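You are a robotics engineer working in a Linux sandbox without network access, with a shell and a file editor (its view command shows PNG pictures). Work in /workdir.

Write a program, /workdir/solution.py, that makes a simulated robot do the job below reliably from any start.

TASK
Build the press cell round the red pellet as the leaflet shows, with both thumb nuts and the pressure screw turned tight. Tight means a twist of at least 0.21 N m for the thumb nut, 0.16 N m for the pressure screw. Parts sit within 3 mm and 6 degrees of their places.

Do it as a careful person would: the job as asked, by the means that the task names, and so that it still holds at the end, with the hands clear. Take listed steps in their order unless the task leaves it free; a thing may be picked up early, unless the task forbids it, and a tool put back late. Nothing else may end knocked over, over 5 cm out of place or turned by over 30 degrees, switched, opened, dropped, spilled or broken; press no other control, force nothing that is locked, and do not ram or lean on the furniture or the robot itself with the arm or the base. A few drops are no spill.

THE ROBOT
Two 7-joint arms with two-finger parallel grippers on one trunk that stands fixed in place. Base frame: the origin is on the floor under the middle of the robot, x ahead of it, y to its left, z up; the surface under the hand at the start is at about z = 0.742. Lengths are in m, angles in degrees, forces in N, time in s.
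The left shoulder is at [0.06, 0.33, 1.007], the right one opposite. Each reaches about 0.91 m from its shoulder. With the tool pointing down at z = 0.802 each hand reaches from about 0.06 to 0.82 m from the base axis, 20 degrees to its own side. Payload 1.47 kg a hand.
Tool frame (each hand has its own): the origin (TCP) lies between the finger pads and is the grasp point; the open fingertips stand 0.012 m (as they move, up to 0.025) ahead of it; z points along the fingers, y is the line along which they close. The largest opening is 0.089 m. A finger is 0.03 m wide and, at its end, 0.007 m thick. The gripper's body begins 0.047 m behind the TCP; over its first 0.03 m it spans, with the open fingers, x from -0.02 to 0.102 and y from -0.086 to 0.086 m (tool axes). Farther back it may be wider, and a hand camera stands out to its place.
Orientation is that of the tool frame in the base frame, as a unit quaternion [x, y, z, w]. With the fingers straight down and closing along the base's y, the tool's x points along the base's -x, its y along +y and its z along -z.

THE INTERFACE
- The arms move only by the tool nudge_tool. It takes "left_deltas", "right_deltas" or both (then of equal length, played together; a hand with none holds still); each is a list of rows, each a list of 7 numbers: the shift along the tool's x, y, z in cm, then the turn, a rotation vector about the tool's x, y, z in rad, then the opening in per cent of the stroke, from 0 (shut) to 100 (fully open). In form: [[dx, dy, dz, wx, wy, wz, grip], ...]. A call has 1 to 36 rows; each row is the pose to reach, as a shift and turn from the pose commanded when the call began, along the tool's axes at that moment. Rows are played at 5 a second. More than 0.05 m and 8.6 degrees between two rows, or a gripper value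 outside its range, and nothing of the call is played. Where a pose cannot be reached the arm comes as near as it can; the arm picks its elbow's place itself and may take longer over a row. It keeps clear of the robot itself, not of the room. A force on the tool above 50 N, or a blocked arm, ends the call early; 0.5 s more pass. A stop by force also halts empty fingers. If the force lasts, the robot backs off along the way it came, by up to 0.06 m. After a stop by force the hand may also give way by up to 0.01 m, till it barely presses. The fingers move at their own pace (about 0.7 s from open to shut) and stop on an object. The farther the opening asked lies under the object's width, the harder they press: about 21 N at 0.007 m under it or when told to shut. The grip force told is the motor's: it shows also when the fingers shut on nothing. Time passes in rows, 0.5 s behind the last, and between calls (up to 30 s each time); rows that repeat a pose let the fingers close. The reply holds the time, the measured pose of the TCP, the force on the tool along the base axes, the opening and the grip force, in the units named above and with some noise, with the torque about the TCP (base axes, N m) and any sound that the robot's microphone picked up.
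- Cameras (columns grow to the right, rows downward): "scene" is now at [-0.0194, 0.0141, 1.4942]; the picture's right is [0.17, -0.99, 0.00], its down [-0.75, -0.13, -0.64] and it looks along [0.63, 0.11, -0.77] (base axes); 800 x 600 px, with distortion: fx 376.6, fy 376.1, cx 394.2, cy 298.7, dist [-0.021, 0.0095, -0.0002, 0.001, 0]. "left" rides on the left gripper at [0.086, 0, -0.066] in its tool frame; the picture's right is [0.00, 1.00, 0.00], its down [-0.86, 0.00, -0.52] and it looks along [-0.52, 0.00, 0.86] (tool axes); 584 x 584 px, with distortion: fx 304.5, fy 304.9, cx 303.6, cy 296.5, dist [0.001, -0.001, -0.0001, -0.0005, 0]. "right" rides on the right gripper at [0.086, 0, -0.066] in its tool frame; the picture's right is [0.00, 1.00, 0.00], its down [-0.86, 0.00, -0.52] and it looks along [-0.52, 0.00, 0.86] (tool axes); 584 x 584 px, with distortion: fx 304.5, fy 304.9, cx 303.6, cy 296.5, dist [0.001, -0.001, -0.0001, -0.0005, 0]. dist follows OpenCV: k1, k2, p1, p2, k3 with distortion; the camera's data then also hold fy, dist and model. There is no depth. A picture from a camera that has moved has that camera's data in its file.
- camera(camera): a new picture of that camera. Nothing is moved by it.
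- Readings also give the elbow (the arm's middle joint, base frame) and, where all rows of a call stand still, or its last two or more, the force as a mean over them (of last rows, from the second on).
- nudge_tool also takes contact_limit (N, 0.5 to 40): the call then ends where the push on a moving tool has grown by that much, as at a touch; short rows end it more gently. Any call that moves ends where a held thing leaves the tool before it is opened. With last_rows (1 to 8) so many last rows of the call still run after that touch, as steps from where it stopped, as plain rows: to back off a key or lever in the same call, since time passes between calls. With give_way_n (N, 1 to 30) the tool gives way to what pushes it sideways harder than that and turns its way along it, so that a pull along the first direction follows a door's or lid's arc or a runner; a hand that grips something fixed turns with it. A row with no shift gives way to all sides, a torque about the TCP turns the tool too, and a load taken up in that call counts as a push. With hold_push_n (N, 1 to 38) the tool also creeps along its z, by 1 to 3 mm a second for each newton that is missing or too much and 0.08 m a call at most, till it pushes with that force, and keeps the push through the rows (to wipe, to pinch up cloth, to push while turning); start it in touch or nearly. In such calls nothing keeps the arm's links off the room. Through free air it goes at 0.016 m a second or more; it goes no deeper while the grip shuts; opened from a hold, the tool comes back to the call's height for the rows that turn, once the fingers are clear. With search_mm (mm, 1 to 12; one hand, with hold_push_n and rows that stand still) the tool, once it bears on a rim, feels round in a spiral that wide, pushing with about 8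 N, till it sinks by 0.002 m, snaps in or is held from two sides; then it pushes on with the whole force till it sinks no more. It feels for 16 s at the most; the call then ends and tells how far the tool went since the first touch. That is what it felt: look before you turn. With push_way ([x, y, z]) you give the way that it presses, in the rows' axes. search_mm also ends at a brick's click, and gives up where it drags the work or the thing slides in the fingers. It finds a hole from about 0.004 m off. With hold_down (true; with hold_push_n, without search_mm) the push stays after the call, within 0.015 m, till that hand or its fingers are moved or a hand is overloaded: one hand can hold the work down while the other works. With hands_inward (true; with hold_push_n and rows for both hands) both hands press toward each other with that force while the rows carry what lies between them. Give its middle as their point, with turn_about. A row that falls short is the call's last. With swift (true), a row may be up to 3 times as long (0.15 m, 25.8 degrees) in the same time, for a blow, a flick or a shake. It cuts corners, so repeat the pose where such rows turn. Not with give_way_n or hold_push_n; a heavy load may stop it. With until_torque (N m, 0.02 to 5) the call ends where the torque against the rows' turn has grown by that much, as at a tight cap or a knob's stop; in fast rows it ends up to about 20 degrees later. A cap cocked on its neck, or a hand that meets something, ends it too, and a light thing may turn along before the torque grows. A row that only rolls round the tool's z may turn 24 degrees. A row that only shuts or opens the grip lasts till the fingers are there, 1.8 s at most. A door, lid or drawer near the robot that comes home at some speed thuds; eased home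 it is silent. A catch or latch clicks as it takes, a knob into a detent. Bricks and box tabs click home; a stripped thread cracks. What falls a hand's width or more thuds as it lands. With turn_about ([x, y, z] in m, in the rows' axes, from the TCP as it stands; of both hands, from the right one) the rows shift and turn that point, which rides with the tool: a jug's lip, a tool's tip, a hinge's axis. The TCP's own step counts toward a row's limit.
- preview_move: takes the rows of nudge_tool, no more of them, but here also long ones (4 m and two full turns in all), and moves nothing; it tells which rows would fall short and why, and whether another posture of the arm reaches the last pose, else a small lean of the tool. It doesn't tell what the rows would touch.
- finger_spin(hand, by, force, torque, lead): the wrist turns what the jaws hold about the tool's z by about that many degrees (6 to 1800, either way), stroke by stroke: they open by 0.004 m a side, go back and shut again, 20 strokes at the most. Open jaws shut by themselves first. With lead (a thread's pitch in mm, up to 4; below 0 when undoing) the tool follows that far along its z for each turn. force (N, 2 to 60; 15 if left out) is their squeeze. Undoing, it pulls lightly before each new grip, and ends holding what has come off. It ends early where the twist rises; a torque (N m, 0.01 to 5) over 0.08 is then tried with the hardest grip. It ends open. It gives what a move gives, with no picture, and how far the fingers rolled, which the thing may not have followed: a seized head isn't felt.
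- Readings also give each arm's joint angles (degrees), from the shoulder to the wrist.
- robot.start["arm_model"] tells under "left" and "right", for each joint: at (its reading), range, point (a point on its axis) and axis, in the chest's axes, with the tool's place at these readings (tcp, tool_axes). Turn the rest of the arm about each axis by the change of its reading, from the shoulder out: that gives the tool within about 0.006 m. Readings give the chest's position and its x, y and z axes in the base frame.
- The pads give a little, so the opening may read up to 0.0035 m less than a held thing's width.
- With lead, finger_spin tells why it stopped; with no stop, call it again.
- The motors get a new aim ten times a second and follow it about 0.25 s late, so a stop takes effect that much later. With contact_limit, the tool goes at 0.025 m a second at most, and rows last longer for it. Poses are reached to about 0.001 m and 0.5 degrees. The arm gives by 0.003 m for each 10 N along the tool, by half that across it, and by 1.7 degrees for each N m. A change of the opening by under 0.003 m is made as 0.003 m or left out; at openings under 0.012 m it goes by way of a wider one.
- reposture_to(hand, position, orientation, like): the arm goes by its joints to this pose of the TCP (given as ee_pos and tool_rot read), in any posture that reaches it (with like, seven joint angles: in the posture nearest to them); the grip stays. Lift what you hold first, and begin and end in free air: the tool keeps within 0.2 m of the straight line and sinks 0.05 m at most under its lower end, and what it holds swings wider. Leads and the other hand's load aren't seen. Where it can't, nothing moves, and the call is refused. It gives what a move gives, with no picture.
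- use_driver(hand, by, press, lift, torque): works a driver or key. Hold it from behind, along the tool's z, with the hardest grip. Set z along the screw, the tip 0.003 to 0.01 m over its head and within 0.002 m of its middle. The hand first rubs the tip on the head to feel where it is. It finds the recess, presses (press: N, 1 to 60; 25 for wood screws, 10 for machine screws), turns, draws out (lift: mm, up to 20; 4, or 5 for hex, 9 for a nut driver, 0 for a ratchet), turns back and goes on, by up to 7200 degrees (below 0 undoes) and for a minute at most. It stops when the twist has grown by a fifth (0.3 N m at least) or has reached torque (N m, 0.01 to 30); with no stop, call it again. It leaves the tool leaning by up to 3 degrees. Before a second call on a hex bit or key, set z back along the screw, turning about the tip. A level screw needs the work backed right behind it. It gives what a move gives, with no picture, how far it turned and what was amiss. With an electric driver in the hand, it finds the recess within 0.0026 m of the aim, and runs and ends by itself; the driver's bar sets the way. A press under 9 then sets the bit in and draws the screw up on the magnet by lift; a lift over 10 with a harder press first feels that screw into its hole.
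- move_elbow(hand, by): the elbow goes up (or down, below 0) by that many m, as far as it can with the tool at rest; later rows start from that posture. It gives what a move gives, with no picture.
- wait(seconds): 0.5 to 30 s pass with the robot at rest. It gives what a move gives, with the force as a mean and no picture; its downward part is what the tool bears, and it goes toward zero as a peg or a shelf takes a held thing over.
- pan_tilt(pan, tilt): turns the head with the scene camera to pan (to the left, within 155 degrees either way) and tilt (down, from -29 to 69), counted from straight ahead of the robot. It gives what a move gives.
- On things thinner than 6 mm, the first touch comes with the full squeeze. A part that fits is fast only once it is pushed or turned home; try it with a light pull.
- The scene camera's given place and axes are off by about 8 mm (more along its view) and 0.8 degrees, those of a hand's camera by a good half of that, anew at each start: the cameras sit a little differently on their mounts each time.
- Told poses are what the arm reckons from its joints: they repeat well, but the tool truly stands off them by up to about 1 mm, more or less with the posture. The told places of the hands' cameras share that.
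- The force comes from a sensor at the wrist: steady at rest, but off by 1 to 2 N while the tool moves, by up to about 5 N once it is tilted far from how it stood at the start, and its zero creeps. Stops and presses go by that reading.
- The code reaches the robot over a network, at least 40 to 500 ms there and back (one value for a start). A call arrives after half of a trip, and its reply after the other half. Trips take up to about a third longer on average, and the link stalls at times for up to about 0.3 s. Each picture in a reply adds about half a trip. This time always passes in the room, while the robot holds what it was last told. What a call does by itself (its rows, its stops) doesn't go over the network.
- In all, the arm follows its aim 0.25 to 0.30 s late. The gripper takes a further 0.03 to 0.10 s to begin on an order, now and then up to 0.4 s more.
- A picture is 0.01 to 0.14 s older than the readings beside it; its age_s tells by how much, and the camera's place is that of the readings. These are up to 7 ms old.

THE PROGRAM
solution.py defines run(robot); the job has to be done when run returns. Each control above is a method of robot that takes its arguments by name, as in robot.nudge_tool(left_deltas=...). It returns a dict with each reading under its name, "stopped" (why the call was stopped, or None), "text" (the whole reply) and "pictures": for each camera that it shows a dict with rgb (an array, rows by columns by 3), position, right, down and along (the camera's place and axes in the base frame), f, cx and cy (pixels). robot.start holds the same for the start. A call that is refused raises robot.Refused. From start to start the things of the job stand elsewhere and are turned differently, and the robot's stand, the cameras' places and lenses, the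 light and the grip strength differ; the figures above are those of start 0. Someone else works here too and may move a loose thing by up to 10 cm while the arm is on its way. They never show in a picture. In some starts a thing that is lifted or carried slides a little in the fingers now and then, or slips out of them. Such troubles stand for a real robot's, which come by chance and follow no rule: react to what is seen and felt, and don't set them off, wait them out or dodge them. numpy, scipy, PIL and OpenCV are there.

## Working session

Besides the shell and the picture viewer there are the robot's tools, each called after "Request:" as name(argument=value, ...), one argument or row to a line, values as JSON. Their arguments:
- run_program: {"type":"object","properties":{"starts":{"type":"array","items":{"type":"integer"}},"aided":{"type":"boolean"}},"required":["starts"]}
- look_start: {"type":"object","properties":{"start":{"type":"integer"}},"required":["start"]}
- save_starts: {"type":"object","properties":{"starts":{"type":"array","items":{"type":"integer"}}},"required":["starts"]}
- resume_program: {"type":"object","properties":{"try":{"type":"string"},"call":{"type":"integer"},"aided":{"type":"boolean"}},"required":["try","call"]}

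Start 0 reads:
t: 0.0
left_ee_pos: [0.457, 0.2569, 1.0539]
left_tool_rot: [0.0, 1.0, -0.001, -0.001]
left_contact_force: [0.0, 0.0, 0.0]
left_ft_torque: [0.0, 0.0, 0.0]
left_grip_width: 0.0887
left_grip_force: 0.0
left_joint angles: [69.5, -24.2, -48.7, 117.1, -18.1, 80.0, -153.4]
left_elbow: [0.0661, 0.4271, 1.288]
right_ee_pos: [0.4309, -0.1683, 1.032]
right_tool_rot: [-0.001, 1.0, 0.0, 0.0]
right_contact_force: [0.0, 0.0, 0.0]
right_ft_torque: [0.0, 0.0, 0.0]
right_grip_width: 0.0887
right_grip_force: 0.1
right_joint angles: [82.5, -24.1, -49.8, 120.5, -18.7, 76.3, -140.1]
right_elbow: [0.0879, -0.423, 1.2879]
chest position: [0.0, 0.0, 1.007]
chest axes: [[1.0, 0.0004, 0.0], [-0.0004, 1.0, 0.0], [0.0, 0.0, 1.0]]
head pan, tilt: [9.7, 49.9]
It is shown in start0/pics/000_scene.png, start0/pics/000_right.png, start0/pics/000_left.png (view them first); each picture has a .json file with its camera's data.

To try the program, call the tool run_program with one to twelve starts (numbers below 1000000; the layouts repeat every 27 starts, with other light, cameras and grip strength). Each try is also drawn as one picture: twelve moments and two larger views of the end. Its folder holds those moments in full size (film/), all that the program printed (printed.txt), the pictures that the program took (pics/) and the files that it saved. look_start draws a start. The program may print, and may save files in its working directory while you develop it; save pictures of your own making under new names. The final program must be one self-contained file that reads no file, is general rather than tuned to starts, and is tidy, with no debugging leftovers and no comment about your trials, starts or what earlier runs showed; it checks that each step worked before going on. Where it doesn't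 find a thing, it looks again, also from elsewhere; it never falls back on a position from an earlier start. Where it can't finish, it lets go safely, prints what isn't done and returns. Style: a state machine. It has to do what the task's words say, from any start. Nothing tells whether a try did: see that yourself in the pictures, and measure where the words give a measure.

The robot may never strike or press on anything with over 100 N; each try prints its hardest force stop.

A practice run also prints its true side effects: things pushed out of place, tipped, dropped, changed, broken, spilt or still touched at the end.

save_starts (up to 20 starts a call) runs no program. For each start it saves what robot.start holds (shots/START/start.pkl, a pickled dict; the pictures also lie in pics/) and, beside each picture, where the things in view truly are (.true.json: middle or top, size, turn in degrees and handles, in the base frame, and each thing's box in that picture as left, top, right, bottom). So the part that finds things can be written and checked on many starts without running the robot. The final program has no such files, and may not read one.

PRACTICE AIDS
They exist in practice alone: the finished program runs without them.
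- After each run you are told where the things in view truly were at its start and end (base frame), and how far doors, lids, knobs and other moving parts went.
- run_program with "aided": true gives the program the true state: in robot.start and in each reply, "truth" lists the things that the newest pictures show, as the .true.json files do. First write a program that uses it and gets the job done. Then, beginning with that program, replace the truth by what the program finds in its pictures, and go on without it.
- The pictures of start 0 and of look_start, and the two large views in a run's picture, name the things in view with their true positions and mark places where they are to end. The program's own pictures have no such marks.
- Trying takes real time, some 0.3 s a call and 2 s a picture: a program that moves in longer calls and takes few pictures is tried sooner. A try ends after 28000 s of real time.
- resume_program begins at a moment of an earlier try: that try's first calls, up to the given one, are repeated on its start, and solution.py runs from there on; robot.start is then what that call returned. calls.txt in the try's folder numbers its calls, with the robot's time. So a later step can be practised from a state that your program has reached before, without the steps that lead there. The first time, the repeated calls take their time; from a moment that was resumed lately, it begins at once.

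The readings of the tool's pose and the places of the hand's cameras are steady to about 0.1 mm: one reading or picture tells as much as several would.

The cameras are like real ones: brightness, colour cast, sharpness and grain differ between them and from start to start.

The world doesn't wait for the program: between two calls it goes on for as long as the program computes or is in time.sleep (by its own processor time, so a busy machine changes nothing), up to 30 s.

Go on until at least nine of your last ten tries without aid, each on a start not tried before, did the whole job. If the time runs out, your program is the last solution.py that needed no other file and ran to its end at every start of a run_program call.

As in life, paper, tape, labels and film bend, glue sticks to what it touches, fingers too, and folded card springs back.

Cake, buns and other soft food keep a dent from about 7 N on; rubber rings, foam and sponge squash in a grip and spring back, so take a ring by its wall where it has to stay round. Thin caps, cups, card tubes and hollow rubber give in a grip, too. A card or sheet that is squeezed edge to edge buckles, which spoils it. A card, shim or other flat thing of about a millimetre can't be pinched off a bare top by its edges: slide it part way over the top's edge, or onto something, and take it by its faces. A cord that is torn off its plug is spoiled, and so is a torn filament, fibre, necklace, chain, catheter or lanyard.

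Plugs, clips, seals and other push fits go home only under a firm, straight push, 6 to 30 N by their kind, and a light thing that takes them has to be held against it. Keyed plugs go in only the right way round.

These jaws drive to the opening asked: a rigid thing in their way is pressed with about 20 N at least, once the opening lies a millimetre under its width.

```bash
cd /workdir; ls -laR . | head -50; cat start0/pics/*.json; nproc; free -g; python3 -c "import cv2, scipy, numpy; print(cv2.__version__, scipy.__version__, numpy.__version__)"; python3 --version; pip list 2>/dev/null
```

```text
.:
total 16
drwxr-xr-x  4 agent agent 4096 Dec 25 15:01 .
drwxr-xr-x 22 root  root  4096 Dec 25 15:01 ..
drwxr-xr-x  2 agent agent 4096 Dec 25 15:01 pics
drwxr-xr-x  3 agent agent 4096 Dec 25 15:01 start0

./pics:
total 8
drwxr-xr-x 2 agent agent 4096 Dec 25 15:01 .
drwxr-xr-x 4 agent agent 4096 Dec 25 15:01 ..

./start0:
total 12
drwxr-xr-x 3 agent agent 4096 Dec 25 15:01 .
drwxr-xr-x 4 agent agent 4096 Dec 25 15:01 ..
drwxr-xr-x 2 agent agent 4096 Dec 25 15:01 pics

./start0/pics:
total 1528
drwxr-xr-x 2 agent agent   4096 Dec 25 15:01 .
drwxr-xr-x 3 agent agent   4096 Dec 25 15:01 ..
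-rw-r--r-- 1 agent agent    275 Jan  1  1970 000_left.json
-rw-r--r-- 1 agent agent 475402 Jan  1  1970 000_left.png
-rw-r--r-- 1 agent agent    272 Jan  1  1970 000_right.json
-rw-r--r-- 1 agent agent 462120 Jan  1  1970 000_right.png
-rw-r--r-- 1 agent agent    274 Jan  1  1970 000_scene.json
-rw-r--r-- 1 agent agent 602020 Jan  1  1970 000_scene.png
{"position": [0.3701, 0.2574, 1.1202], "right": [0.0004, 1.0, -0.0004], "down": [0.8565, -0.0001, 0.5161], "along": [0.5161, -0.0005, -0.8565], "f": 304.5, "cx": 303.6, "cy": 296.5, "fy": 304.9, "dist": [0.001, -0.001, -0.0001, -0.0005, 0], "model": "radial", "age_s": 0.131}{"position": [0.3429, -0.1683, 1.0993], "right": [-0.0011, 1.0, 0.0013], "down": [0.8558, 0.0003, 0.5173], "along": [0.5173, 0.0017, -0.8558], "f": 304.5, "cx": 303.6, "cy": 296.5, "fy": 304.9, "dist": [0.001, -0.001, -0.0001, -0.0005, 0], "model": "radial", "age_s": 0.1}{"position": [-0.0194, 0.0141, 1.4942], "right": [0.1684, -0.9857, 0.0], "down": [-0.754, -0.1288, -0.6441], "along": [0.6349, 0.1085, -0.765], "f": 376.6, "cx": 394.2, "cy": 298.7, "fy": 376.1, "dist": [-0.021, 0.0095, -0.0002, 0.001, 0], "model": "radial", "age_s": 0.114}2
               total        used        free      shared  buff/cache   available
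Mem:               3           0           3           0           0           3
Swap:              0           0           0
4.12.0 1.16.1 2.3.5
Python 3.13.15
```

View /workdir/start0/pics/000_scene.png

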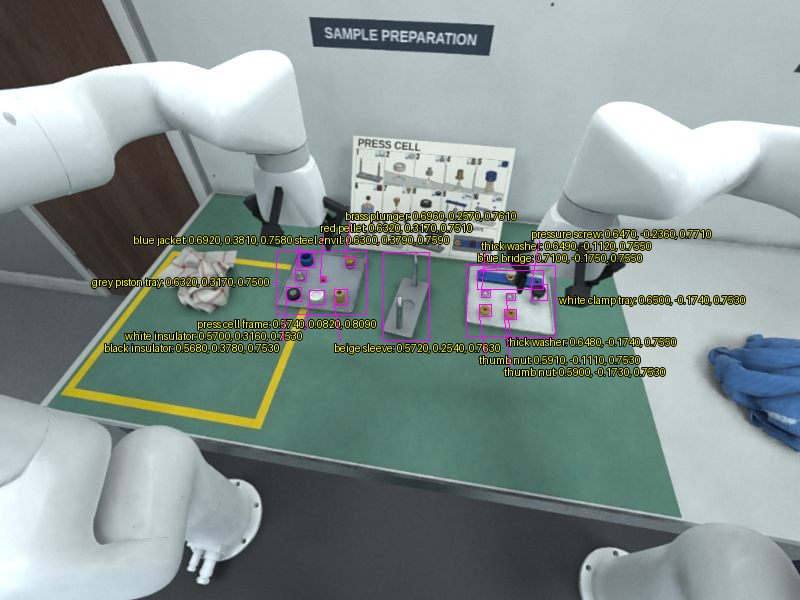

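View /workdir/start0/pics/000_right.png

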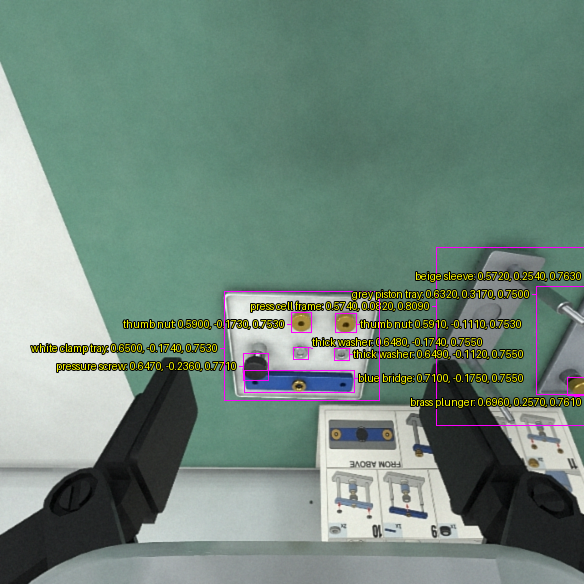

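View /workdir/start0/pics/000_left.png

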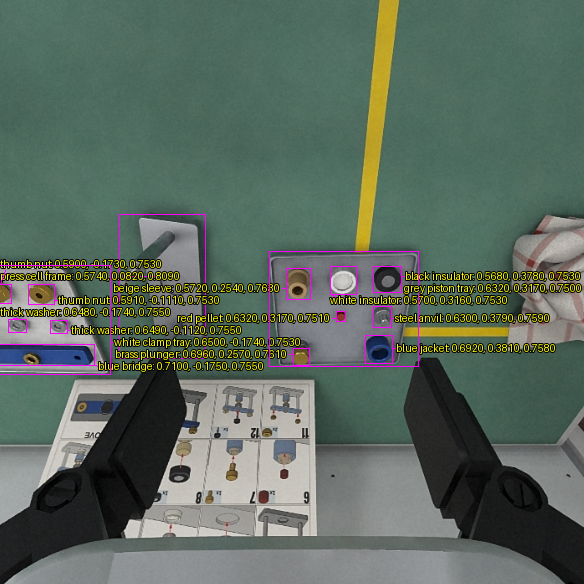

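Request:
save_starts(
  starts=[0,1,2,3,4,5,6,7,8,9,10,11,12,13,14,15,16,17,18,19],
)

```text
shots/0: start.pkl, pics/000_scene.true.json, pics/000_right.true.json, pics/000_left.true.json
shots/1: start.pkl, pics/000_scene.true.json, pics/000_right.true.json, pics/000_left.true.json
shots/2: start.pkl, pics/000_scene.true.json, pics/000_right.true.json, pics/000_left.true.json
shots/3: start.pkl, pics/000_scene.true.json, pics/000_right.true.json, pics/000_left.true.json
shots/4: start.pkl, pics/000_scene.true.json, pics/000_right.true.json, pics/000_left.true.json
shots/5: start.pkl, pics/000_scene.true.json, pics/000_right.true.json, pics/000_left.true.json
shots/6: start.pkl, pics/000_scene.true.json, pics/000_right.true.json, pics/000_left.true.json
shots/7: start.pkl, pics/000_scene.true.json, pics/000_right.true.json, pics/000_left.true.json
shots/8: start.pkl, pics/000_scene.true.json, pics/000_right.true.json, pics/000_left.true.json
shots/9: start.pkl, pics/000_scene.true.json, pics/000_right.true.json, pics/000_left.true.json
shots/10: start.pkl, pics/000_scene.true.json, pics/000_right.true.json, pics/000_left.true.json
shots/11: start.pkl, pics/000_scene.true.json, pics/000_right.true.json, pics/000_left.true.json
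shots/12: start.pkl, pics/000_scene.true.json, pics/000_right.true.json, pics/000_left.true.json
shots/13: start.pkl, pics/000_scene.true.json, pics/000_right.true.json, pics/000_left.true.json
shots/14: start.pkl, pics/000_scene.true.json, pics/000_right.true.json, pics/000_left.true.json
shots/15: start.pkl, pics/000_scene.true.json, pics/000_right.true.json, pics/000_left.true.json
shots/16: start.pkl, pics/000_scene.true.json, pics/000_right.true.json, pics/000_left.true.json
shots/17: start.pkl, pics/000_scene.true.json, pics/000_right.true.json, pics/000_left.true.json
shots/18: start.pkl, pics/000_scene.true.json, pics/000_right.true.json, pics/000_left.true.json
shots/19: start.pkl, pics/000_scene.true.json, pics/000_right.true.json, pics/000_left.true.json
```

Request:
look_start(
  start=1,
)

```text
t: 0.0
left_ee_pos: [0.4206, 0.1936, 1.0547]
left_tool_rot: [0.0, 1.0, 0.0, 0.001]
left_contact_force: [0.0, 0.0, 0.0]
left_ft_torque: [0.0, 0.0, 0.0]
left_grip_width: 0.0888
left_grip_force: 0.1
left_joint angles: [38.6, -19.0, -15.1, 121.0, -5.0, 77.4, -154.6]
left_elbow: [0.0312, 0.37, 1.301]
right_ee_pos: [0.4402, -0.1433, 1.0063]
right_tool_rot: [-0.001, 1.0, 0.0, 0.0]
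right_contact_force: [0.0, 0.0, 0.0]
right_ft_torque: [0.0, 0.0, 0.0]
right_grip_width: 0.0888
right_grip_force: 0.0
right_joint angles: [83.4, -17.2, -51.5, 121.0, -14.2, 70.4, -142.0]
right_elbow: [0.095, -0.3901, 1.297]
chest position: [-0.0, -0.0, 1.007]
chest axes: [[1.0, 0.0004, 0.0], [-0.0004, 1.0, 0.0], [0.0, 0.0, 1.0]]
head pan, tilt: [3.4, 47.8]
pictures: runs/002_start1/pics/000_scene.png, runs/002_start1/pics/000_right.png, runs/002_start1/pics/000_left.png
```

Request:
save_starts(
  starts=[20,21,22,23,24,25,26,27,28,29],
)

```text
shots/20: start.pkl, pics/000_scene.true.json, pics/000_right.true.json, pics/000_left.true.json
shots/21: start.pkl, pics/000_scene.true.json, pics/000_right.true.json, pics/000_left.true.json
shots/22: start.pkl, pics/000_scene.true.json, pics/000_right.true.json, pics/000_left.true.json
shots/23: start.pkl, pics/000_scene.true.json, pics/000_right.true.json, pics/000_left.true.json
shots/24: start.pkl, pics/000_scene.true.json, pics/000_right.true.json, pics/000_left.true.json
shots/25: start.pkl, pics/000_scene.true.json, pics/000_right.true.json, pics/000_left.true.json
shots/26: start.pkl, pics/000_scene.true.json, pics/000_right.true.json, pics/000_left.true.json
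shots/27: start.pkl, pics/000_scene.true.json, pics/000_right.true.json, pics/000_left.true.json
shots/28: start.pkl, pics/000_scene.true.json, pics/000_right.true.json, pics/000_left.true.json
shots/29: start.pkl, pics/000_scene.true.json, pics/000_right.true.json, pics/000_left.true.json
```

```bash
cd /workdir; ls shots/0 shots/0/pics; cat shots/0/pics/000_scene.true.json; echo; python3 -c "
import pickle
d=pickle.load(open('shots/0/start.pkl','rb'))
for k,v in d.items():
    if k=='pictures':
        for c,p in v.items(): print(c,{a:(b if a!='rgb' else b.shape) for a,b in p.items()})
    else: print(k,repr(v))
"
```

```text
shots/0:
pics
start.pkl

shots/0/pics:
000_left.json
000_left.png
000_left.true.json
000_right.json
000_right.png
000_right.true.json
000_scene.json
000_scene.png
000_scene.true.json
{"time_s": 0.0, "things": [{"name": "press cell frame", "centre": [0.574, 0.082, 0.809], "size": [0.18, 0.072, 0.134], "yaw": 172.0, "tilt": 0, "foot_top_z": [0.742, 0.876], "box": [383, 252, 429, 340]}, {"name": "white insulator", "centre": [0.57, 0.316, 0.753], "size": [0.036, 0.036, 0.014], "yaw": -88.0, "tilt": 0, "foot_top_z": [0.746, 0.76], "box": [309, 290, 324, 304]}, {"name": "steel anvil", "centre": [0.63, 0.379, 0.759], "size": [0.026, 0.026, 0.027], "yaw": -88.0, "tilt": 0, "foot_top_z": [0.746, 0.773], "box": [295, 270, 306, 281]}, {"name": "beige sleeve", "centre": [0.572, 0.254, 0.763], "size": [0.034, 0.032, 0.034], "yaw": -88.0, "tilt": 0, "foot_top_z": [0.746, 0.78], "box": [334, 289, 347, 305]}, {"name": "blue jacket", "centre": [0.692, 0.381, 0.758], "size": [0.038, 0.036, 0.024], "yaw": -88.0, "tilt": 0, "foot_top_z": [0.746, 0.77], "box": [299, 252, 314, 267]}, {"name": "red pellet", "centre": [0.632, 0.317, 0.751], "size": [0.013, 0.013, 0.01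], "yaw": -88.0, "tilt": 0, "foot_top_z": [0.746, 0.756], "box": [320, 276, 326, 282]}, {"name": "brass plunger", "centre": [0.696, 0.257, 0.761], "size": [0.026, 0.026, 0.031], "yaw": -88.0, "tilt": 0, "foot_top_z": [0.746, 0.777], "box": [345, 256, 355, 266]}, {"name": "black insulator", "centre": [0.568, 0.378, 0.753], "size": [0.036, 0.036, 0.014], "yaw": -88.0, "tilt": 0, "foot_top_z": [0.746, 0.76], "box": [286, 287, 301, 301]}, {"name": "blue bridge", "centre": [0.71, -0.175, 0.755], "size": [0.172, 0.032, 0.018], "yaw": -91.0, "tilt": 0, "foot_top_z": [0.746, 0.764], "box": [477, 270, 543, 289]}, {"name": "thick washer", "centre": [0.649, -0.112, 0.755], "size": [0.022, 0.021, 0.004], "yaw": -91.0, "tilt": 0, "foot_top_z": [0.753, 0.757], "box": [481, 290, 490, 297]}, {"name": "thick washer", "centre": [0.648, -0.174, 0.755], "size": [0.022, 0.021, 0.004], "yaw": -91.0, "tilt": 0, "foot_top_z": [0.753, 0.757], "box": [506, 293, 515, 300]}, {"name": "thumb nut", "centre": [0.591, -0.111, 0.753], "size": [0.028, 0.028, 0.015], "yaw": 89.0, "tilt": 0, "foot_top_z": [0.746, 0.761], "box": [479, 304, 491, 316]}, {"name": "thumb nut", "centre": [0.59, -0.173, 0.753], "size": [0.028, 0.028, 0.015], "yaw": 89.0, "tilt": 0, "foot_top_z": [0.746, 0.761], "box": [504, 309, 516, 319]}, {"name": "pressure screw", "centre": [0.647, -0.236, 0.771], "size": [0.034, 0.034, 0.05], "yaw": 89.0, "tilt": 0, "foot_top_z": [0.746, 0.796], "box": [531, 284, 547, 300]}, {"name": "white clamp tray", "centre": [0.65, -0.174, 0.753], "size": [0.21, 0.2, 0.022], "yaw": -91.0, "tilt": 0, "foot_top_z": [0.742, 0.764], "box": [466, 265, 555, 336]}, {"name": "grey piston tray", "centre": [0.632, 0.317, 0.75], "size": [0.2, 0.2, 0.016], "yaw": -88.0, "tilt": 0, "foot_top_z": [0.742, 0.758], "box":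 [276, 251, 366, 314]}]}
stopped None
text 't: 0.0\nleft_ee_pos: [0.457, 0.2569, 1.0539]\nleft_tool_rot: [0.0, 1.0, -0.001, -0.001]\nleft_contact_force: [0.0, 0.0, 0.0]\nleft_ft_torque: [0.0, 0.0, 0.0]\nleft_grip_width: 0.0887\nleft_grip_force: 0.0\nleft_joint angles: [69.5, -24.2, -48.7, 117.1, -18.1, 80.0, -153.4]\nleft_elbow: [0.0661, 0.4271, 1.288]\nright_ee_pos: [0.4309, -0.1683, 1.032]\nright_tool_rot: [-0.001, 1.0, 0.0, 0.0]\nright_contact_force: [0.0, 0.0, 0.0]\nright_ft_torque: [0.0, 0.0, 0.0]\nright_grip_width: 0.0887\nright_grip_force: 0.1\nright_joint angles: [82.5, -24.1, -49.8, 120.5, -18.7, 76.3, -140.1]\nright_elbow: [0.0879, -0.423, 1.2879]\nchest position: [0.0, 0.0, 1.007]\nchest axes: [[1.0, 0.0004, 0.0], [-0.0004, 1.0, 0.0], [0.0, 0.0, 1.0]]\nhead pan, tilt: [9.7, 49.9]'
t 0.0
left_ee_pos [0.457, 0.2569, 1.0539]
left_tool_rot [0.0, 1.0, -0.001, -0.001]
left_contact_force [0.0, 0.0, 0.0]
left_ft_torque [0.0, 0.0, 0.0]
left_grip_width 0.0887
left_grip_force 0.0
left_joint angles [69.5, -24.2, -48.7, 117.1, -18.1, 80.0, -153.4]
left_elbow [0.0661, 0.4271, 1.288]
right_ee_pos [0.4309, -0.1683, 1.032]
right_tool_rot [-0.001, 1.0, 0.0, 0.0]
right_contact_force [0.0, 0.0, 0.0]
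right_ft_torque [0.0, 0.0, 0.0]
right_grip_width 0.0887
right_grip_force 0.1
right_joint angles [82.5, -24.1, -49.8, 120.5, -18.7, 76.3, -140.1]
right_elbow [0.0879, -0.423, 1.2879]
chest position [0.0, 0.0, 1.007]
chest axes [[1.0, 0.0004, 0.0], [-0.0004, 1.0, 0.0], [0.0, 0.0, 1.0]]
head pan, tilt [9.7, 49.9]
scene {'position': array([-0.0194,  0.0141,  1.4942]), 'right': array([ 0.1684, -0.9857,  0.    ]), 'down': array([-0.754 , -0.1288, -0.6441]), 'along': array([ 0.6349,  0.1085, -0.765 ]), 'f': 376.6, 'cx': 394.2, 'cy': 298.7, 'fy': 376.1, 'dist': array([-0.021 ,  0.0095, -0.0002,  0.001 ,  0.    ]), 'model': 'radial', 'age_s': 0.114, 'rgb': (600, 800, 3)}
right {'position': array([ 0.3429, -0.1683,  1.0993]), 'right': array([-0.0011,  1.    ,  0.0013]), 'down': array([8.558e-01, 3.000e-04, 5.173e-01]), 'along': array([ 0.5173,  0.0017, -0.8558]), 'f': 304.5, 'cx': 303.6, 'cy': 296.5, 'fy': 304.9, 'dist': array([ 0.001 , -0.001 , -0.0001, -0.0005,  0.    ]), 'model': 'radial', 'age_s': 0.1, 'rgb': (584, 584, 3)}
left {'position': array([0.3701, 0.2574, 1.1202]), 'right': array([ 4.e-04,  1.e+00, -4.e-04]), 'down': array([ 8.565e-01, -1.000e-04,  5.161e-01]), 'along': array([ 5.161e-01, -5.000e-04, -8.565e-01]), 'f': 304.5, 'cx': 303.6, 'cy': 296.5, 'fy': 304.9, 'dist': array([ 0.001 , -0.001 , -0.0001, -0.0005,  0.    ]), 'model': 'radial', 'age_s': 0.131, 'rgb': (584, 584, 3)}
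arm_model {'left': {'at': [69.51, -24.18, -48.73, 117.11, -18.14, 79.95, -153.35], 'range': [[-175.0, 175.0], [-116.0, 118.0], [-175.0, 175.0], [-3.0, 181.0], [-175.0, 175.0], [-95.0, 178.0], [-175.0, 175.0]], 'point': [[0.06, 0.33, 0.0], [0.06, 0.33, 0.0], [0.018, 0.4424, 0.2673], [0.066, 0.4266, 0.2815], [0.3897, 0.291, 0.2939], [0.3897, 0.291, 0.2939], [0.4574, 0.2568, 0.1969]], 'axis': [[0.0, 0.0, -1.0], [0.9367, 0.3501, 0.0], [0.1434, -0.3837, -0.9123], [0.3779, 0.8732, -0.3079], [-0.8795, 0.4424, 0.1752], [0.4491, 0.8935, -0.0014], [0.0013, 0.0009, 1.0]], 'slides': [False, False, False, False, False, False, False], 'tcp': [0.4572, 0.2566, 0.0471], 'tool_axes': [[-1.0, 0.0008, 0.0013], [0.0007, 1.0, -0.0009], [-0.0013, -0.0009, -1.0]]}, 'right': {'at': [82.54, -24.1, -49.75, 120.51, -18.7, 76.32, -140.1], 'range': [[-175.0, 175.0], [-116.0, 118.0], [-175.0, 175.0], [-3.0, 181.0], [-175.0, 175.0], [-95.0, 178.0], [-175.0, 175.0]], 'point': [[0.06, -0.33, 0.0], [0.06, -0.33, 0.0], [0.0445, -0.4486, 0.2675], [0.0882, -0.4231, 0.2813], [0.3726, -0.2173, 0.2718], [0.3726, -0.2173, 0.2718], [0.4309, -0.1685, 0.1748]], 'axis': [[0.0, 0.0, 1.0], [-0.9915, 0.1299, 0.0], [-0.053, -0.4048, 0.9128], [-0.5501, 0.7747, 0.3116], [0.7449, 0.624, -0.2362], [-0.6421, 0.7666, 0.0002], [0.0002, 0.0004, -1.0]], 'slides': [False, False, False, False, False, False, False], 'tcp': [0.4309, -0.1684, 0.025], 'tool_axes': [[-1.0, -0.0009, -0.0002], [-0.0009, 1.0, 0.0004], [0.0002, 0.0004, -1.0]]}}
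```

View /workdir/runs/002_start1/pics/000_scene.png

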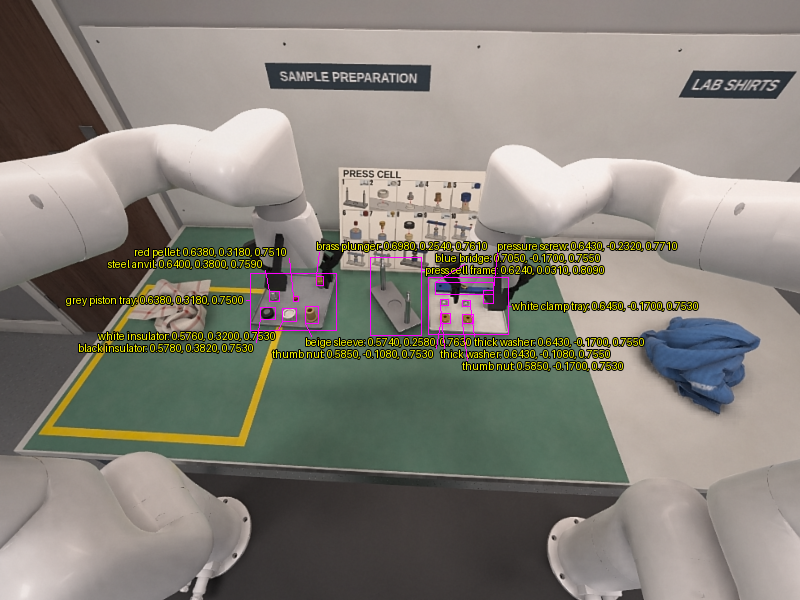

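```bash
cd /workdir; cat > /tmp/tab.py <<'E'
import json,numpy as np,pickle
for s in range(30):
    T={}
    for c in ['scene','left','right']:
        for t in json.load(open(f'shots/{s}/pics/000_{c}.true.json'))['things']:
            T[(t['name'],tuple(t['centre']))]=t
    T=list(T.values())
    d=pickle.load(open(f'shots/{s}/start.pkl','rb'))
    print('start',s,len(T),d['left_ee_pos'],d['right_ee_pos'],d['head pan, tilt'],d['chest position'],d['chest axes'][0], [ (d['pictures'][c]['f'],d['pictures'][c]['rgb'].shape) for c in d['pictures']])
    g={t['name']:t for t in T}
    for n in ['press cell frame','grey piston tray','white clamp tray']:
        t=g.get(n); print('   ',n,t and (t['centre'],t['yaw'],t['size'],t['foot_top_z']))
    for tr in ['grey piston tray','white clamp tray']:
        t0=g[tr]; a=np.radians(t0['yaw']); R=np.array([[np.cos(a),np.sin(a)],[-np.sin(a),np.cos(a)]])
        out=[]
        for t in T:
            p=R@(np.array(t['centre'][:2])-t0['centre'][:2])
            if np.abs(p).max()<0.1 and t is not t0 and 'frame' not in t['name']:
                out.append(f"{t['name'][:9]}({p[0]*1000:.0f},{p[1]*1000:.0f},{t['yaw']-t0['yaw']:.0f})")
        print('      ',' '.join(out))
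E
python3 /tmp/tab.py
```

```text
start 0 16 [0.457, 0.2569, 1.0539] [0.4309, -0.1683, 1.032] [9.7, 49.9] [0.0, 0.0, 1.007] [1.0, 0.0004, 0.0] [(376.6, (600, 800, 3)), (304.5, (584, 584, 3)), (304.5, (584, 584, 3))]
    press cell frame ([0.574, 0.082, 0.809], 172.0, [0.18, 0.072, 0.134], [0.742, 0.876])
    grey piston tray ([0.632, 0.317, 0.75], -88.0, [0.2, 0.2, 0.016], [0.742, 0.758])
    white clamp tray ([0.65, -0.174, 0.753], -91.0, [0.21, 0.2, 0.022], [0.742, 0.764])
       white ins(-1,-62,0) steel anv(-62,0,0) beige sle(61,-62,0) blue jack(-62,62,0) red pelle(0,0,0) brass plu(62,62,0) black ins(-63,-62,0)
       blue brid(-0,60,0) thick was(-62,-2,0) thick was(0,-2,0) thumb nut(-62,-60,180) thumb nut(0,-60,180) pressure (62,-2,180)
start 1 16 [0.4206, 0.1936, 1.0547] [0.4402, -0.1433, 1.0063] [3.4, 47.8] [-0.0, -0.0, 1.007] [1.0, 0.0004, 0.0] [(354.2, (600, 800, 3)), (304.5, (584, 584, 3)), (304.5, (584, 584, 3))]
    press cell frame ([0.624, 0.031, 0.809], -149.0, [0.18, 0.072, 0.134], [0.742, 0.876])
    grey piston tray ([0.638, 0.318, 0.75], -92.0, [0.2, 0.2, 0.016], [0.742, 0.758])
    white clamp tray ([0.645, -0.17, 0.753], -90.0, [0.21, 0.2, 0.022], [0.742, 0.764])
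       white ins(0,-62,0) steel anv(-62,-0,0) beige sle(62,-62,0) blue jack(-62,62,0) red pelle(0,0,0) brass plu(62,62,0) black ins(-62,-62,0)
       blue brid(0,60,0) thick was(-62,-2,0) thick was(-0,-2,0) thumb nut(-62,-60,180) thumb nut(-0,-60,180) pressure (62,-2,180)
start 2 16 [0.4871, 0.2153, 1.004] [0.3808, -0.0886, 1.0751] [6.7, 49.6] [0.0001, 0.0001, 1.0071] [1.0, 0.0, 0.0] [(373.4, (600, 800, 3)), (304.5, (584, 584, 3)), (304.5, (584, 584, 3))]
    press cell frame ([0.563, 0.029, 0.809], -2.0, [0.18, 0.072, 0.134], [0.742, 0.876])
    grey piston tray ([0.645, 0.316, 0.75], -85.0, [0.2, 0.2, 0.016], [0.742, 0.758])
    white clamp tray ([0.635, -0.159, 0.753], -91.0, [0.21, 0.2, 0.022], [0.742, 0.764])
       white ins(1,-61,0) steel anv(-61,0,0) beige sle(63,-62,0) blue jack(-62,63,0) red pelle(0,0,0) brass plu(63,63,0) black ins(-62,-62,0)
       blue brid(-0,60,0) thick was(-62,-2,0) thick was(0,-2,0) thumb nut(-62,-60,180) thumb nut(0,-60,180) pressure (62,-2,180)
start 3 16 [0.403, 0.2273, 1.0399] [0.4482, -0.1152, 1.0501] [9.5, 40.6] [-0.0001, 0.0001, 1.0069] [1.0, 0.0, 0.0] [(385.1, (600, 800, 3)), (304.5, (584, 584, 3)), (304.5, (584, 584, 3))]
    press cell frame ([0.57, 0.079, 0.809], -19.0, [0.18, 0.072, 0.134], [0.742, 0.876])
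    grey piston tray ([0.648, 0.356, 0.75], -94.0, [0.2, 0.2, 0.016], [0.742, 0.758])
    white clamp tray ([0.645, -0.12, 0.753], -90.0, [0.21, 0.2, 0.022], [0.742, 0.764])
       white ins(-1,-61,0) steel anv(-62,1,0) beige sle(61,-62,0) blue jack(-62,63,0) red pelle(0,0,0) brass plu(63,62,0) black ins(-63,-62,0)
       blue brid(0,60,0) thick was(-62,-2,0) thick was(-0,-2,0) thumb nut(-62,-60,180) thumb nut(-0,-60,180) pressure (62,-2,180)
start 4 14 [0.3727, 0.2745, 1.1017] [0.3709, -0.1255, 1.0921] [12.9, 46.9] [-0.0, -0.0, 1.007] [1.0, 0.0004, 0.0] [(327.2, (600, 800, 3)), (304.5, (584, 584, 3)), (304.5, (584, 584, 3))]
    press cell frame ([0.632, 0.1, 0.809], -174.0, [0.18, 0.072, 0.134], [0.742, 0.876])
    grey piston tray None
    white clamp tray NoneTraceback (most recent call last):
  File "/tmp/tab.py", line 14, in <module>
    t0=g[tr]; a=np.radians(t0['yaw']); R=np.array([[np.cos(a),np.sin(a)],[-np.sin(a),np.cos(a)]])
       ~^^^^
KeyError: 'grey piston tray'
```

```bash
cd /workdir; cat > /tmp/tab.py <<'E'
import json,numpy as np,pickle
for s in range(30):
    T={}
    for c in ['scene','left','right']:
        for t in json.load(open(f'shots/{s}/pics/000_{c}.true.json'))['things']:
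            T[(t['name'],tuple(t['centre']))]=t
    T=list(T.values())
    d=pickle.load(open(f'shots/{s}/start.pkl','rb'))
    print('start',s,len(T),d['left_ee_pos'],d['right_ee_pos'],d['head pan, tilt'])
    g={t['name']:t for t in T}
    print('   ',[(t['name'],t['centre'],t['yaw'],t['foot_top_z'][0]) for t in T if 'tray' in t['name'] or 'frame' in t['name']])
    for t0 in [t for t in T if 'tray' in t['name']]:
        a=np.radians(t0['yaw']); R=np.array([[np.cos(a),np.sin(a)],[-np.sin(a),np.cos(a)]])
        out=[]
        for t in T:
            p=R@(np.array(t['centre'][:2])-t0['centre'][:2])
            if np.abs(p).max()<0.1 and t is not t0 and 'frame' not in t['name']:
                out.append(f"{t['name'][:9]}({p[0]*1000:.0f},{p[1]*1000:.0f},{t['yaw']-t0['yaw']:.0f})")
        print('      ',' '.join(out))
    if s==4: print([(t['name'],t['centre']) for t in T])
E
python3 /tmp/tab.py
```

```text
start 0 16 [0.457, 0.2569, 1.0539] [0.4309, -0.1683, 1.032] [9.7, 49.9]
    [('press cell frame', [0.574, 0.082, 0.809], 172.0, 0.742), ('white clamp tray', [0.65, -0.174, 0.753], -91.0, 0.742), ('grey piston tray', [0.632, 0.317, 0.75], -88.0, 0.742)]
       blue brid(-0,60,0) thick was(-62,-2,0) thick was(0,-2,0) thumb nut(-62,-60,180) thumb nut(0,-60,180) pressure (62,-2,180)
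       white ins(-1,-62,0) steel anv(-62,0,0) beige sle(61,-62,0) blue jack(-62,62,0) red pelle(0,0,0) brass plu(62,62,0) black ins(-63,-62,0)
start 1 16 [0.4206, 0.1936, 1.0547] [0.4402, -0.1433, 1.0063] [3.4, 47.8]
    [('press cell frame', [0.624, 0.031, 0.809], -149.0, 0.742), ('white clamp tray', [0.645, -0.17, 0.753], -90.0, 0.742), ('grey piston tray', [0.638, 0.318, 0.75], -92.0, 0.742)]
       blue brid(0,60,0) thick was(-62,-2,0) thick was(-0,-2,0) thumb nut(-62,-60,180) thumb nut(-0,-60,180) pressure (62,-2,180)
       white ins(0,-62,0) steel anv(-62,-0,0) beige sle(62,-62,0) blue jack(-62,62,0) red pelle(0,0,0) brass plu(62,62,0) black ins(-62,-62,0)
start 2 16 [0.4871, 0.2153, 1.004] [0.3808, -0.0886, 1.0751] [6.7, 49.6]
    [('press cell frame', [0.563, 0.029, 0.809], -2.0, 0.742), ('grey piston tray', [0.645, 0.316, 0.75], -85.0, 0.742), ('white clamp tray', [0.635, -0.159, 0.753], -91.0, 0.742)]
       white ins(1,-61,0) steel anv(-61,0,0) beige sle(63,-62,0) blue jack(-62,63,0) red pelle(0,0,0) brass plu(63,63,0) black ins(-62,-62,0)
       blue brid(-0,60,0) thick was(-62,-2,0) thick was(0,-2,0) thumb nut(-62,-60,180) thumb nut(0,-60,180) pressure (62,-2,180)
start 3 16 [0.403, 0.2273, 1.0399] [0.4482, -0.1152, 1.0501] [9.5, 40.6]
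    [('press cell frame', [0.57, 0.079, 0.809], -19.0, 0.742), ('white clamp tray', [0.645, -0.12, 0.753], -90.0, 0.742), ('grey piston tray', [0.648, 0.356, 0.75], -94.0, 0.742)]
       blue brid(0,60,0) thick was(-62,-2,0) thick was(-0,-2,0) thumb nut(-62,-60,180) thumb nut(-0,-60,180) pressure (62,-2,180)
       white ins(-1,-61,0) steel anv(-62,1,0) beige sle(61,-62,0) blue jack(-62,63,0) red pelle(0,0,0) brass plu(63,62,0) black ins(-63,-62,0)
start 4 14 [0.3727, 0.2745, 1.1017] [0.3709, -0.1255, 1.0921] [12.9, 46.9]
    [('press cell frame', [0.632, 0.1, 0.809], -174.0, 0.742)]
[('press cell frame', [0.632, 0.1, 0.809]), ('white insulator', [0.623, 0.369, 0.753]), ('steel anvil', [0.685, 0.431, 0.759]), ('beige sleeve', [0.624, 0.307, 0.763]), ('blue jacket', [0.747, 0.431, 0.758]), ('red pellet', [0.685, 0.369, 0.751]), ('brass plunger', [0.748, 0.307, 0.761]), ('black insulator', [0.623, 0.431, 0.753]), ('blue bridge', [0.75, -0.111, 0.755]), ('thick washer', [0.689, -0.048, 0.755]), ('thick washer', [0.688, -0.11, 0.755]), ('thumb nut', [0.631, -0.047, 0.753]), ('thumb nut', [0.63, -0.109, 0.753]), ('pressure screw', [0.688, -0.172, 0.771])]
start 5 16 [0.4409, 0.3008, 1.0115] [0.4959, -0.0953, 1.0472] [11.6, 47.2]
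    [('press cell frame', [0.648, 0.108, 0.809], 66.0, 0.742), ('grey piston tray', [0.628, 0.348, 0.75], -91.0, 0.742), ('white clamp tray', [0.642, -0.129, 0.753], -91.0, 0.742)]
       white ins(0,-62,0) steel anv(-62,-0,0) beige sle(62,-63,0) blue jack(-62,62,0) red pelle(0,0,0) brass plu(62,61,0) black ins(-62,-62,0)
       blue brid(-0,60,0) thick was(-62,-2,0) thick was(0,-2,0) thumb nut(-63,-59,180) thumb nut(-1,-60,180) pressure (62,-3,180)
start 6 16 [0.4617, 0.6539, 0.9957] [0.4178, -0.1985, 1.0865] [-1.4, 46.8]
    [('press cell frame', [0.64, -0.038, 0.809], 72.0, 0.742), ('white clamp tray', [0.696, -0.272, 0.753], -84.0, 0.742)]
       blue brid(0,59,0) thick was(-62,-3,0) thick was(-0,-2,0) thumb nut(-62,-61,180) thumb nut(1,-60,180) pressure (62,-3,180)
start 7 15 [0.4105, 0.2132, 1.0735] [0.3552, -0.1651, 1.0921] [4.6, 47.1]
    [('press cell frame', [0.632, 0.046, 0.809], -31.0, 0.742), ('grey piston tray', [0.645, 0.255, 0.75], -90.0, 0.742)]
       white ins(-0,-62,0) steel anv(-62,0,0) beige sle(62,-62,0) blue jack(-62,62,0) red pelle(0,0,0) brass plu(62,62,0) black ins(-62,-62,0)
start 8 16 [0.5503, 0.3424, 1.0317] [0.4421, -0.1371, 1.0571] [1.6, 46.7]
    [('press cell frame', [0.656, 0.091, 0.809], 72.0, 0.742), ('grey piston tray', [0.686, 0.315, 0.75], -92.0, 0.742), ('white clamp tray', [0.694, -0.163, 0.753], -91.0, 0.742)]
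       white ins(0,-62,0) steel anv(-62,-0,0) beige sle(62,-61,0) blue jack(-62,62,0) red pelle(0,0,0) brass plu(62,63,0) black ins(-62,-62,0)
       blue brid(-0,60,0) thick was(-62,-2,0) thick was(0,-2,0) thumb nut(-62,-60,180) thumb nut(0,-60,180) pressure (62,-2,180)
start 9 16 [0.3901, 0.2493, 1.1019] [0.4431, -0.1317, 1.0454] [-1.4, 51.0]
    [('press cell frame', [0.595, 0.039, 0.809], 161.0, 0.742), ('white clamp tray', [0.641, -0.175, 0.753], -96.0, 0.742), ('grey piston tray', [0.63, 0.301, 0.75], -88.0, 0.742)]
       blue brid(-0,60,0) thick was(-62,-3,0) thick was(0,-2,0) thumb nut(-62,-61,180) thumb nut(0,-60,180) pressure (62,-2,180)
       white ins(-0,-61,0) steel anv(-62,1,0) beige sle(62,-62,0) blue jack(-61,63,0) red pelle(0,0,0) brass plu(63,62,0) black ins(-62,-61,0)
start 10 15 [0.3769, 0.1071, 1.0959] [0.359, -0.1563, 1.0952] [3.9, 38.6]
    [('press cell frame', [0.651, -0.026, 0.809], 62.0, 0.742), ('grey piston tray', [0.632, 0.215, 0.75], -88.0, 0.742)]
       white ins(1,-62,0) steel anv(-62,-1,0) beige sle(63,-62,0) blue jack(-62,61,0) red pelle(0,0,0) brass plu(61,62,0) black ins(-61,-63,0)
start 11 16 [0.349, 0.6071, 1.0382] [0.4179, -0.1991, 1.0921] [11.9, 42.7]
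    [('press cell frame', [0.672, 0.032, 0.809], 156.0, 0.742), ('white clamp tray', [0.692, -0.224, 0.753], -89.0, 0.742)]
       blue brid(0,60,0) thick was(-62,-2,0) thick was(-0,-2,0) thumb nut(-63,-60,180) thumb nut(-1,-60,180) pressure (62,-2,180)
start 12 15 [0.4235, 0.1864, 1.0223] [0.3755, -0.1116, 1.094] [-1.5, 48.3]
    [('press cell frame', [0.619, 0.014, 0.809], 1.0, 0.742), ('grey piston tray', [0.645, 0.264, 0.75], -91.0, 0.742)]
       white ins(0,-62,0) steel anv(-62,-1,0) beige sle(62,-62,0) blue jack(-62,61,0) red pelle(0,0,0) brass plu(62,62,0) black ins(-62,-63,0)
start 13 16 [0.3862, 0.2542, 1.074] [0.4473, -0.1155, 1.0162] [1.2, 40.2]
    [('press cell frame', [0.588, 0.159, 0.809], 52.0, 0.742), ('white clamp tray', [0.645, -0.07, 0.753], -90.0, 0.742), ('grey piston tray', [0.631, 0.396, 0.75], -91.0, 0.742)]
       blue brid(0,60,0) thick was(-62,-2,0) thick was(-0,-2,0) thumb nut(-62,-60,180) thumb nut(-0,-60,180) pressure (62,-2,180)
       white ins(0,-62,0) steel anv(-62,-0,0) beige sle(62,-62,0) blue jack(-62,62,0) red pelle(0,0,0) brass plu(62,62,0) black ins(-62,-62,0)
start 14 16 [0.3259, 0.6292, 1.0031] [0.3771, -0.5742, 1.0741] [10.8, 57.7]
    [('press cell frame', [0.586, 0.065, 0.809], -163.0, 0.742)]
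start 15 16 [0.5242, 0.3448, 0.9959] [0.4897, -0.0809, 1.0488] [26.6, 43.0]
    [('press cell frame', [0.615, 0.164, 0.809], 176.0, 0.742), ('grey piston tray', [0.645, 0.405, 0.75], -90.0, 0.742), ('white clamp tray', [0.637, -0.065, 0.753], -93.0, 0.742)]
       white ins(-0,-62,0) steel anv(-62,0,0) beige sle(62,-62,0) blue jack(-62,62,0) red pelle(0,0,0) brass plu(62,62,0) black ins(-62,-62,0)
       blue brid(1,60,0) thick was(-62,-2,0) thick was(0,-2,0) thumb nut(-62,-60,180) thumb nut(0,-60,180) pressure (62,-2,180)
start 16 16 [0.3305, 0.6254, 1.0904] [0.4454, -0.1264, 1.0382] [19.1, 39.1]
    [('press cell frame', [0.563, 0.047, 0.809], 31.0, 0.742), ('white clamp tray', [0.645, -0.167, 0.753], -88.0, 0.742)]
       blue brid(0,60,0) thick was(-62,-3,0) thick was(-0,-2,0) thumb nut(-61,-60,180) thumb nut(1,-60,180) pressure (62,-1,180)
start 17 16 [0.3792, 0.572, 1.0953] [0.4843, -0.3111, 0.9952] [4.3, 54.2]
    [('press cell frame', [0.621, -0.083, 0.809], -163.0, 0.742), ('white clamp tray', [0.642, -0.284, 0.753], -96.0, 0.742)]
       blue brid(-0,60,0) thick was(-62,-3,0) thick was(0,-2,0) thumb nut(-61,-61,180) thumb nut(0,-60,180) pressure (62,-1,180)
start 18 16 [0.4382, 0.3052, 0.999] [0.4441, -0.1292, 0.9929] [2.5, 41.4]
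    [('press cell frame', [0.614, 0.156, 0.809], 33.0, 0.742), ('white clamp tray', [0.645, -0.12, 0.753], -90.0, 0.742), ('grey piston tray', [0.632, 0.371, 0.75], -88.0, 0.742)]
       blue brid(0,60,0) thick was(-62,-2,0) thick was(-0,-2,0) thumb nut(-62,-60,180) thumb nut(-0,-60,180) pressure (62,-2,180)
       white ins(-0,-62,0) steel anv(-62,0,0) beige sle(62,-62,0) blue jack(-62,62,0) red pelle(0,0,0) brass plu(62,61,0) black ins(-62,-62,0)
start 19 16 [0.3817, 0.261, 1.1001] [0.448, -0.116, 1.0373] [8.3, 43.8]
    [('press cell frame', [0.618, 0.108, 0.809], -16.0, 0.742), ('white clamp tray', [0.636, -0.174, 0.753], -95.0, 0.742), ('grey piston tray', [0.64, 0.3, 0.75], -86.0, 0.742)]
       blue brid(1,60,0) thick was(-62,-1,0) thick was(0,-2,0) thumb nut(-62,-60,180) thumb nut(0,-59,180) pressure (62,-2,180)
       white ins(-0,-62,0) steel anv(-62,0,0) beige sle(61,-62,0) blue jack(-62,62,0) red pelle(0,0,0) brass plu(61,62,0) black ins(-62,-62,0)
start 20 16 [0.4234, 0.1869, 1.0624] [0.4345, -0.1587, 1.0441] [-2.6, 48.0]
    [('press cell frame', [0.637, 0.076, 0.809], 142.0, 0.742), ('white clamp tray', [0.692, -0.16, 0.753], -85.0, 0.742), ('grey piston tray', [0.685, 0.307, 0.75], -95.0, 0.742)]
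       blue brid(-1,60,0) thick was(-62,-3,0) thick was(-0,-2,0) thumb nut(-62,-60,180) thumb nut(-0,-60,180) pressure (62,-1,180)
       white ins(-1,-62,0) steel anv(-62,-0,0) beige sle(62,-63,0) blue jack(-62,62,0) red pelle(0,0,0) brass plu(62,62,0) black ins(-63,-62,0)
start 21 16 [0.4063, 0.2225, 1.0755] [0.4386, -0.1488, 1.062] [3.0, 47.9]
    [('press cell frame', [0.602, 0.103, 0.809], 34.0, 0.742), ('white clamp tray', [0.639, -0.181, 0.753], -85.0, 0.742), ('grey piston tray', [0.631, 0.308, 0.75], -88.0, 0.742)]
       blue brid(0,60,0) thick was(-61,-3,0) thick was(-0,-2,0) thumb nut(-61,-60,180) thumb nut(-0,-60,180) pressure (62,-2,180)
       white ins(1,-62,0) steel anv(-62,-1,0) beige sle(63,-62,0) blue jack(-62,61,0) red pelle(0,0,0) brass plu(62,62,0) black ins(-61,-63,0)
start 22 16 [0.4649, 0.6499, 1.0021] [0.4575, -0.1988, 1.0416] [-5.1, 48.9]
    [('press cell frame', [0.589, -0.055, 0.809], 163.0, 0.742), ('white clamp tray', [0.656, -0.261, 0.753], -89.0, 0.742)]
       blue brid(0,60,0) thick was(-62,-2,0) thick was(-0,-2,0) thumb nut(-62,-60,180) thumb nut(-0,-60,180) pressure (62,-2,180)
start 23 16 [0.4758, 0.2428, 0.9989] [0.4316, -0.1686, 1.0649] [12.5, 41.5]
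    [('press cell frame', [0.629, -0.011, 0.809], -9.0, 0.742), ('grey piston tray', [0.681, 0.246, 0.75], -89.0, 0.742), ('white clamp tray', [0.695, -0.22, 0.753], -90.0, 0.742)]
       white ins(-0,-62,0) steel anv(-62,0,0) beige sle(62,-63,0) blue jack(-62,62,0) red pelle(0,0,0) brass plu(62,61,0) black ins(-62,-62,0)
       blue brid(0,60,0) thick was(-62,-2,0) thick was(-0,-2,0) thumb nut(-62,-60,180) thumb nut(-0,-60,180) pressure (62,-2,180)
start 24 16 [0.4115, 0.2124, 1.0566] [0.3732, -0.1191, 1.0708] [2.5, 49.4]
    [('press cell frame', [0.581, 0.004, 0.809], -100.0, 0.742), ('grey piston tray', [0.646, 0.263, 0.75], -96.0, 0.742), ('white clamp tray', [0.637, -0.215, 0.753], -88.0, 0.742)]
       white ins(-1,-61,0) steel anv(-62,0,0) beige sle(62,-62,0) blue jack(-62,63,0) red pelle(0,0,0) brass plu(62,62,0) black ins(-62,-61,0)
       blue brid(0,60,0) thick was(-62,-2,0) thick was(-0,-2,0) thumb nut(-62,-60,180) thumb nut(-0,-60,180) pressure (62,-1,180)
start 25 16 [0.4184, 0.3005, 1.0597] [0.3707, -0.1262, 1.0933] [7.6, 48.4]
    [('press cell frame', [0.579, 0.118, 0.809], -78.0, 0.742), ('grey piston tray', [0.652, 0.353, 0.75], -92.0, 0.742), ('white clamp tray', [0.653, -0.126, 0.753], -91.0, 0.742)]
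       white ins(0,-62,0) steel anv(-62,1,0) beige sle(61,-62,0) blue jack(-62,63,0) red pelle(0,0,0) brass plu(62,62,0) black ins(-62,-61,0)
       blue brid(-0,60,0) thick was(-62,-1,0) thick was(0,-2,0) thumb nut(-63,-59,180) thumb nut(-1,-60,180) pressure (62,-2,180)
start 26 16 [0.5869, 0.3002, 0.9987] [0.4104, -0.2148, 1.0446] [7.7, 36.7]
    [('press cell frame', [0.665, 0.016, 0.809], 30.0, 0.742), ('grey piston tray', [0.678, 0.247, 0.75], -89.0, 0.742)]
       white ins(1,-62,0) steel anv(-62,0,0) beige sle(63,-61,0) blue jack(-62,62,0) red pelle(0,0,0) brass plu(61,63,0) black ins(-61,-62,0)
start 27 16 [0.4481, 0.291, 1.0455] [0.435, -0.1555, 1.0234] [4.6, 49.3]
    [('press cell frame', [0.574, 0.082, 0.809], 172.0, 0.742), ('white clamp tray', [0.65, -0.174, 0.753], -91.0, 0.742), ('grey piston tray', [0.632, 0.317, 0.75], -88.0, 0.742)]
       blue brid(-0,60,0) thick was(-62,-2,0) thick was(0,-2,0) thumb nut(-62,-60,180) thumb nut(0,-60,180) pressure (62,-2,180)
       white ins(-1,-62,0) steel anv(-62,0,0) beige sle(61,-62,0) blue jack(-62,62,0) red pelle(0,0,0) brass plu(62,62,0) black ins(-63,-62,0)
start 28 16 [0.4132, 0.2089, 1.0471] [0.4418, -0.1381, 1.0267] [12.2, 41.0]
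    [('press cell frame', [0.624, 0.031, 0.809], -149.0, 0.742), ('white clamp tray', [0.645, -0.17, 0.753], -90.0, 0.742), ('grey piston tray', [0.638, 0.318, 0.75], -92.0, 0.742)]
       blue brid(0,60,0) thick was(-62,-2,0) thick was(-0,-2,0) thumb nut(-62,-60,180) thumb nut(-0,-60,180) pressure (62,-2,180)
       white ins(0,-62,0) steel anv(-62,-0,0) beige sle(62,-62,0) blue jack(-62,62,0) red pelle(0,0,0) brass plu(62,62,0) black ins(-62,-62,0)
start 29 16 [0.4003, 0.2323, 1.0609] [0.4493, -0.1122, 1.0115] [3.9, 51.0]
    [('press cell frame', [0.563, 0.029, 0.809], -2.0, 0.742), ('white clamp tray', [0.635, -0.159, 0.753], -91.0, 0.742), ('grey piston tray', [0.645, 0.316, 0.75], -85.0, 0.742)]
       blue brid(-0,60,0) thick was(-62,-2,0) thick was(0,-2,0) thumb nut(-62,-60,180) thumb nut(0,-60,180) pressure (62,-2,180)
       white ins(1,-61,0) steel anv(-61,0,0) beige sle(63,-62,0) blue jack(-62,62,0) red pelle(0,0,0) brass plu(62,63,0) black ins(-62,-62,0)
```

```bash
cd /workdir; python3 -c "
import cv2,numpy as np
ims=[]
for s in [2,4,5,6,14,24]:
    im=cv2.imread(f'shots/{s}/pics/000_scene.png'); ims.append(im)
cv2.imwrite('/tmp/a.png',np.vstack([np.hstack(ims[:2]),np.hstack(ims[2:4]),np.hstack(ims[4:6])]))
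im=cv2.imread('shots/0/pics/000_scene.png')[120:350,260:570]
cv2.imwrite('/tmp/b.png',cv2.resize(im,None,fx=4,fy=4,interpolation=cv2.INTER_CUBIC))
"
```

```text
(no output)
```

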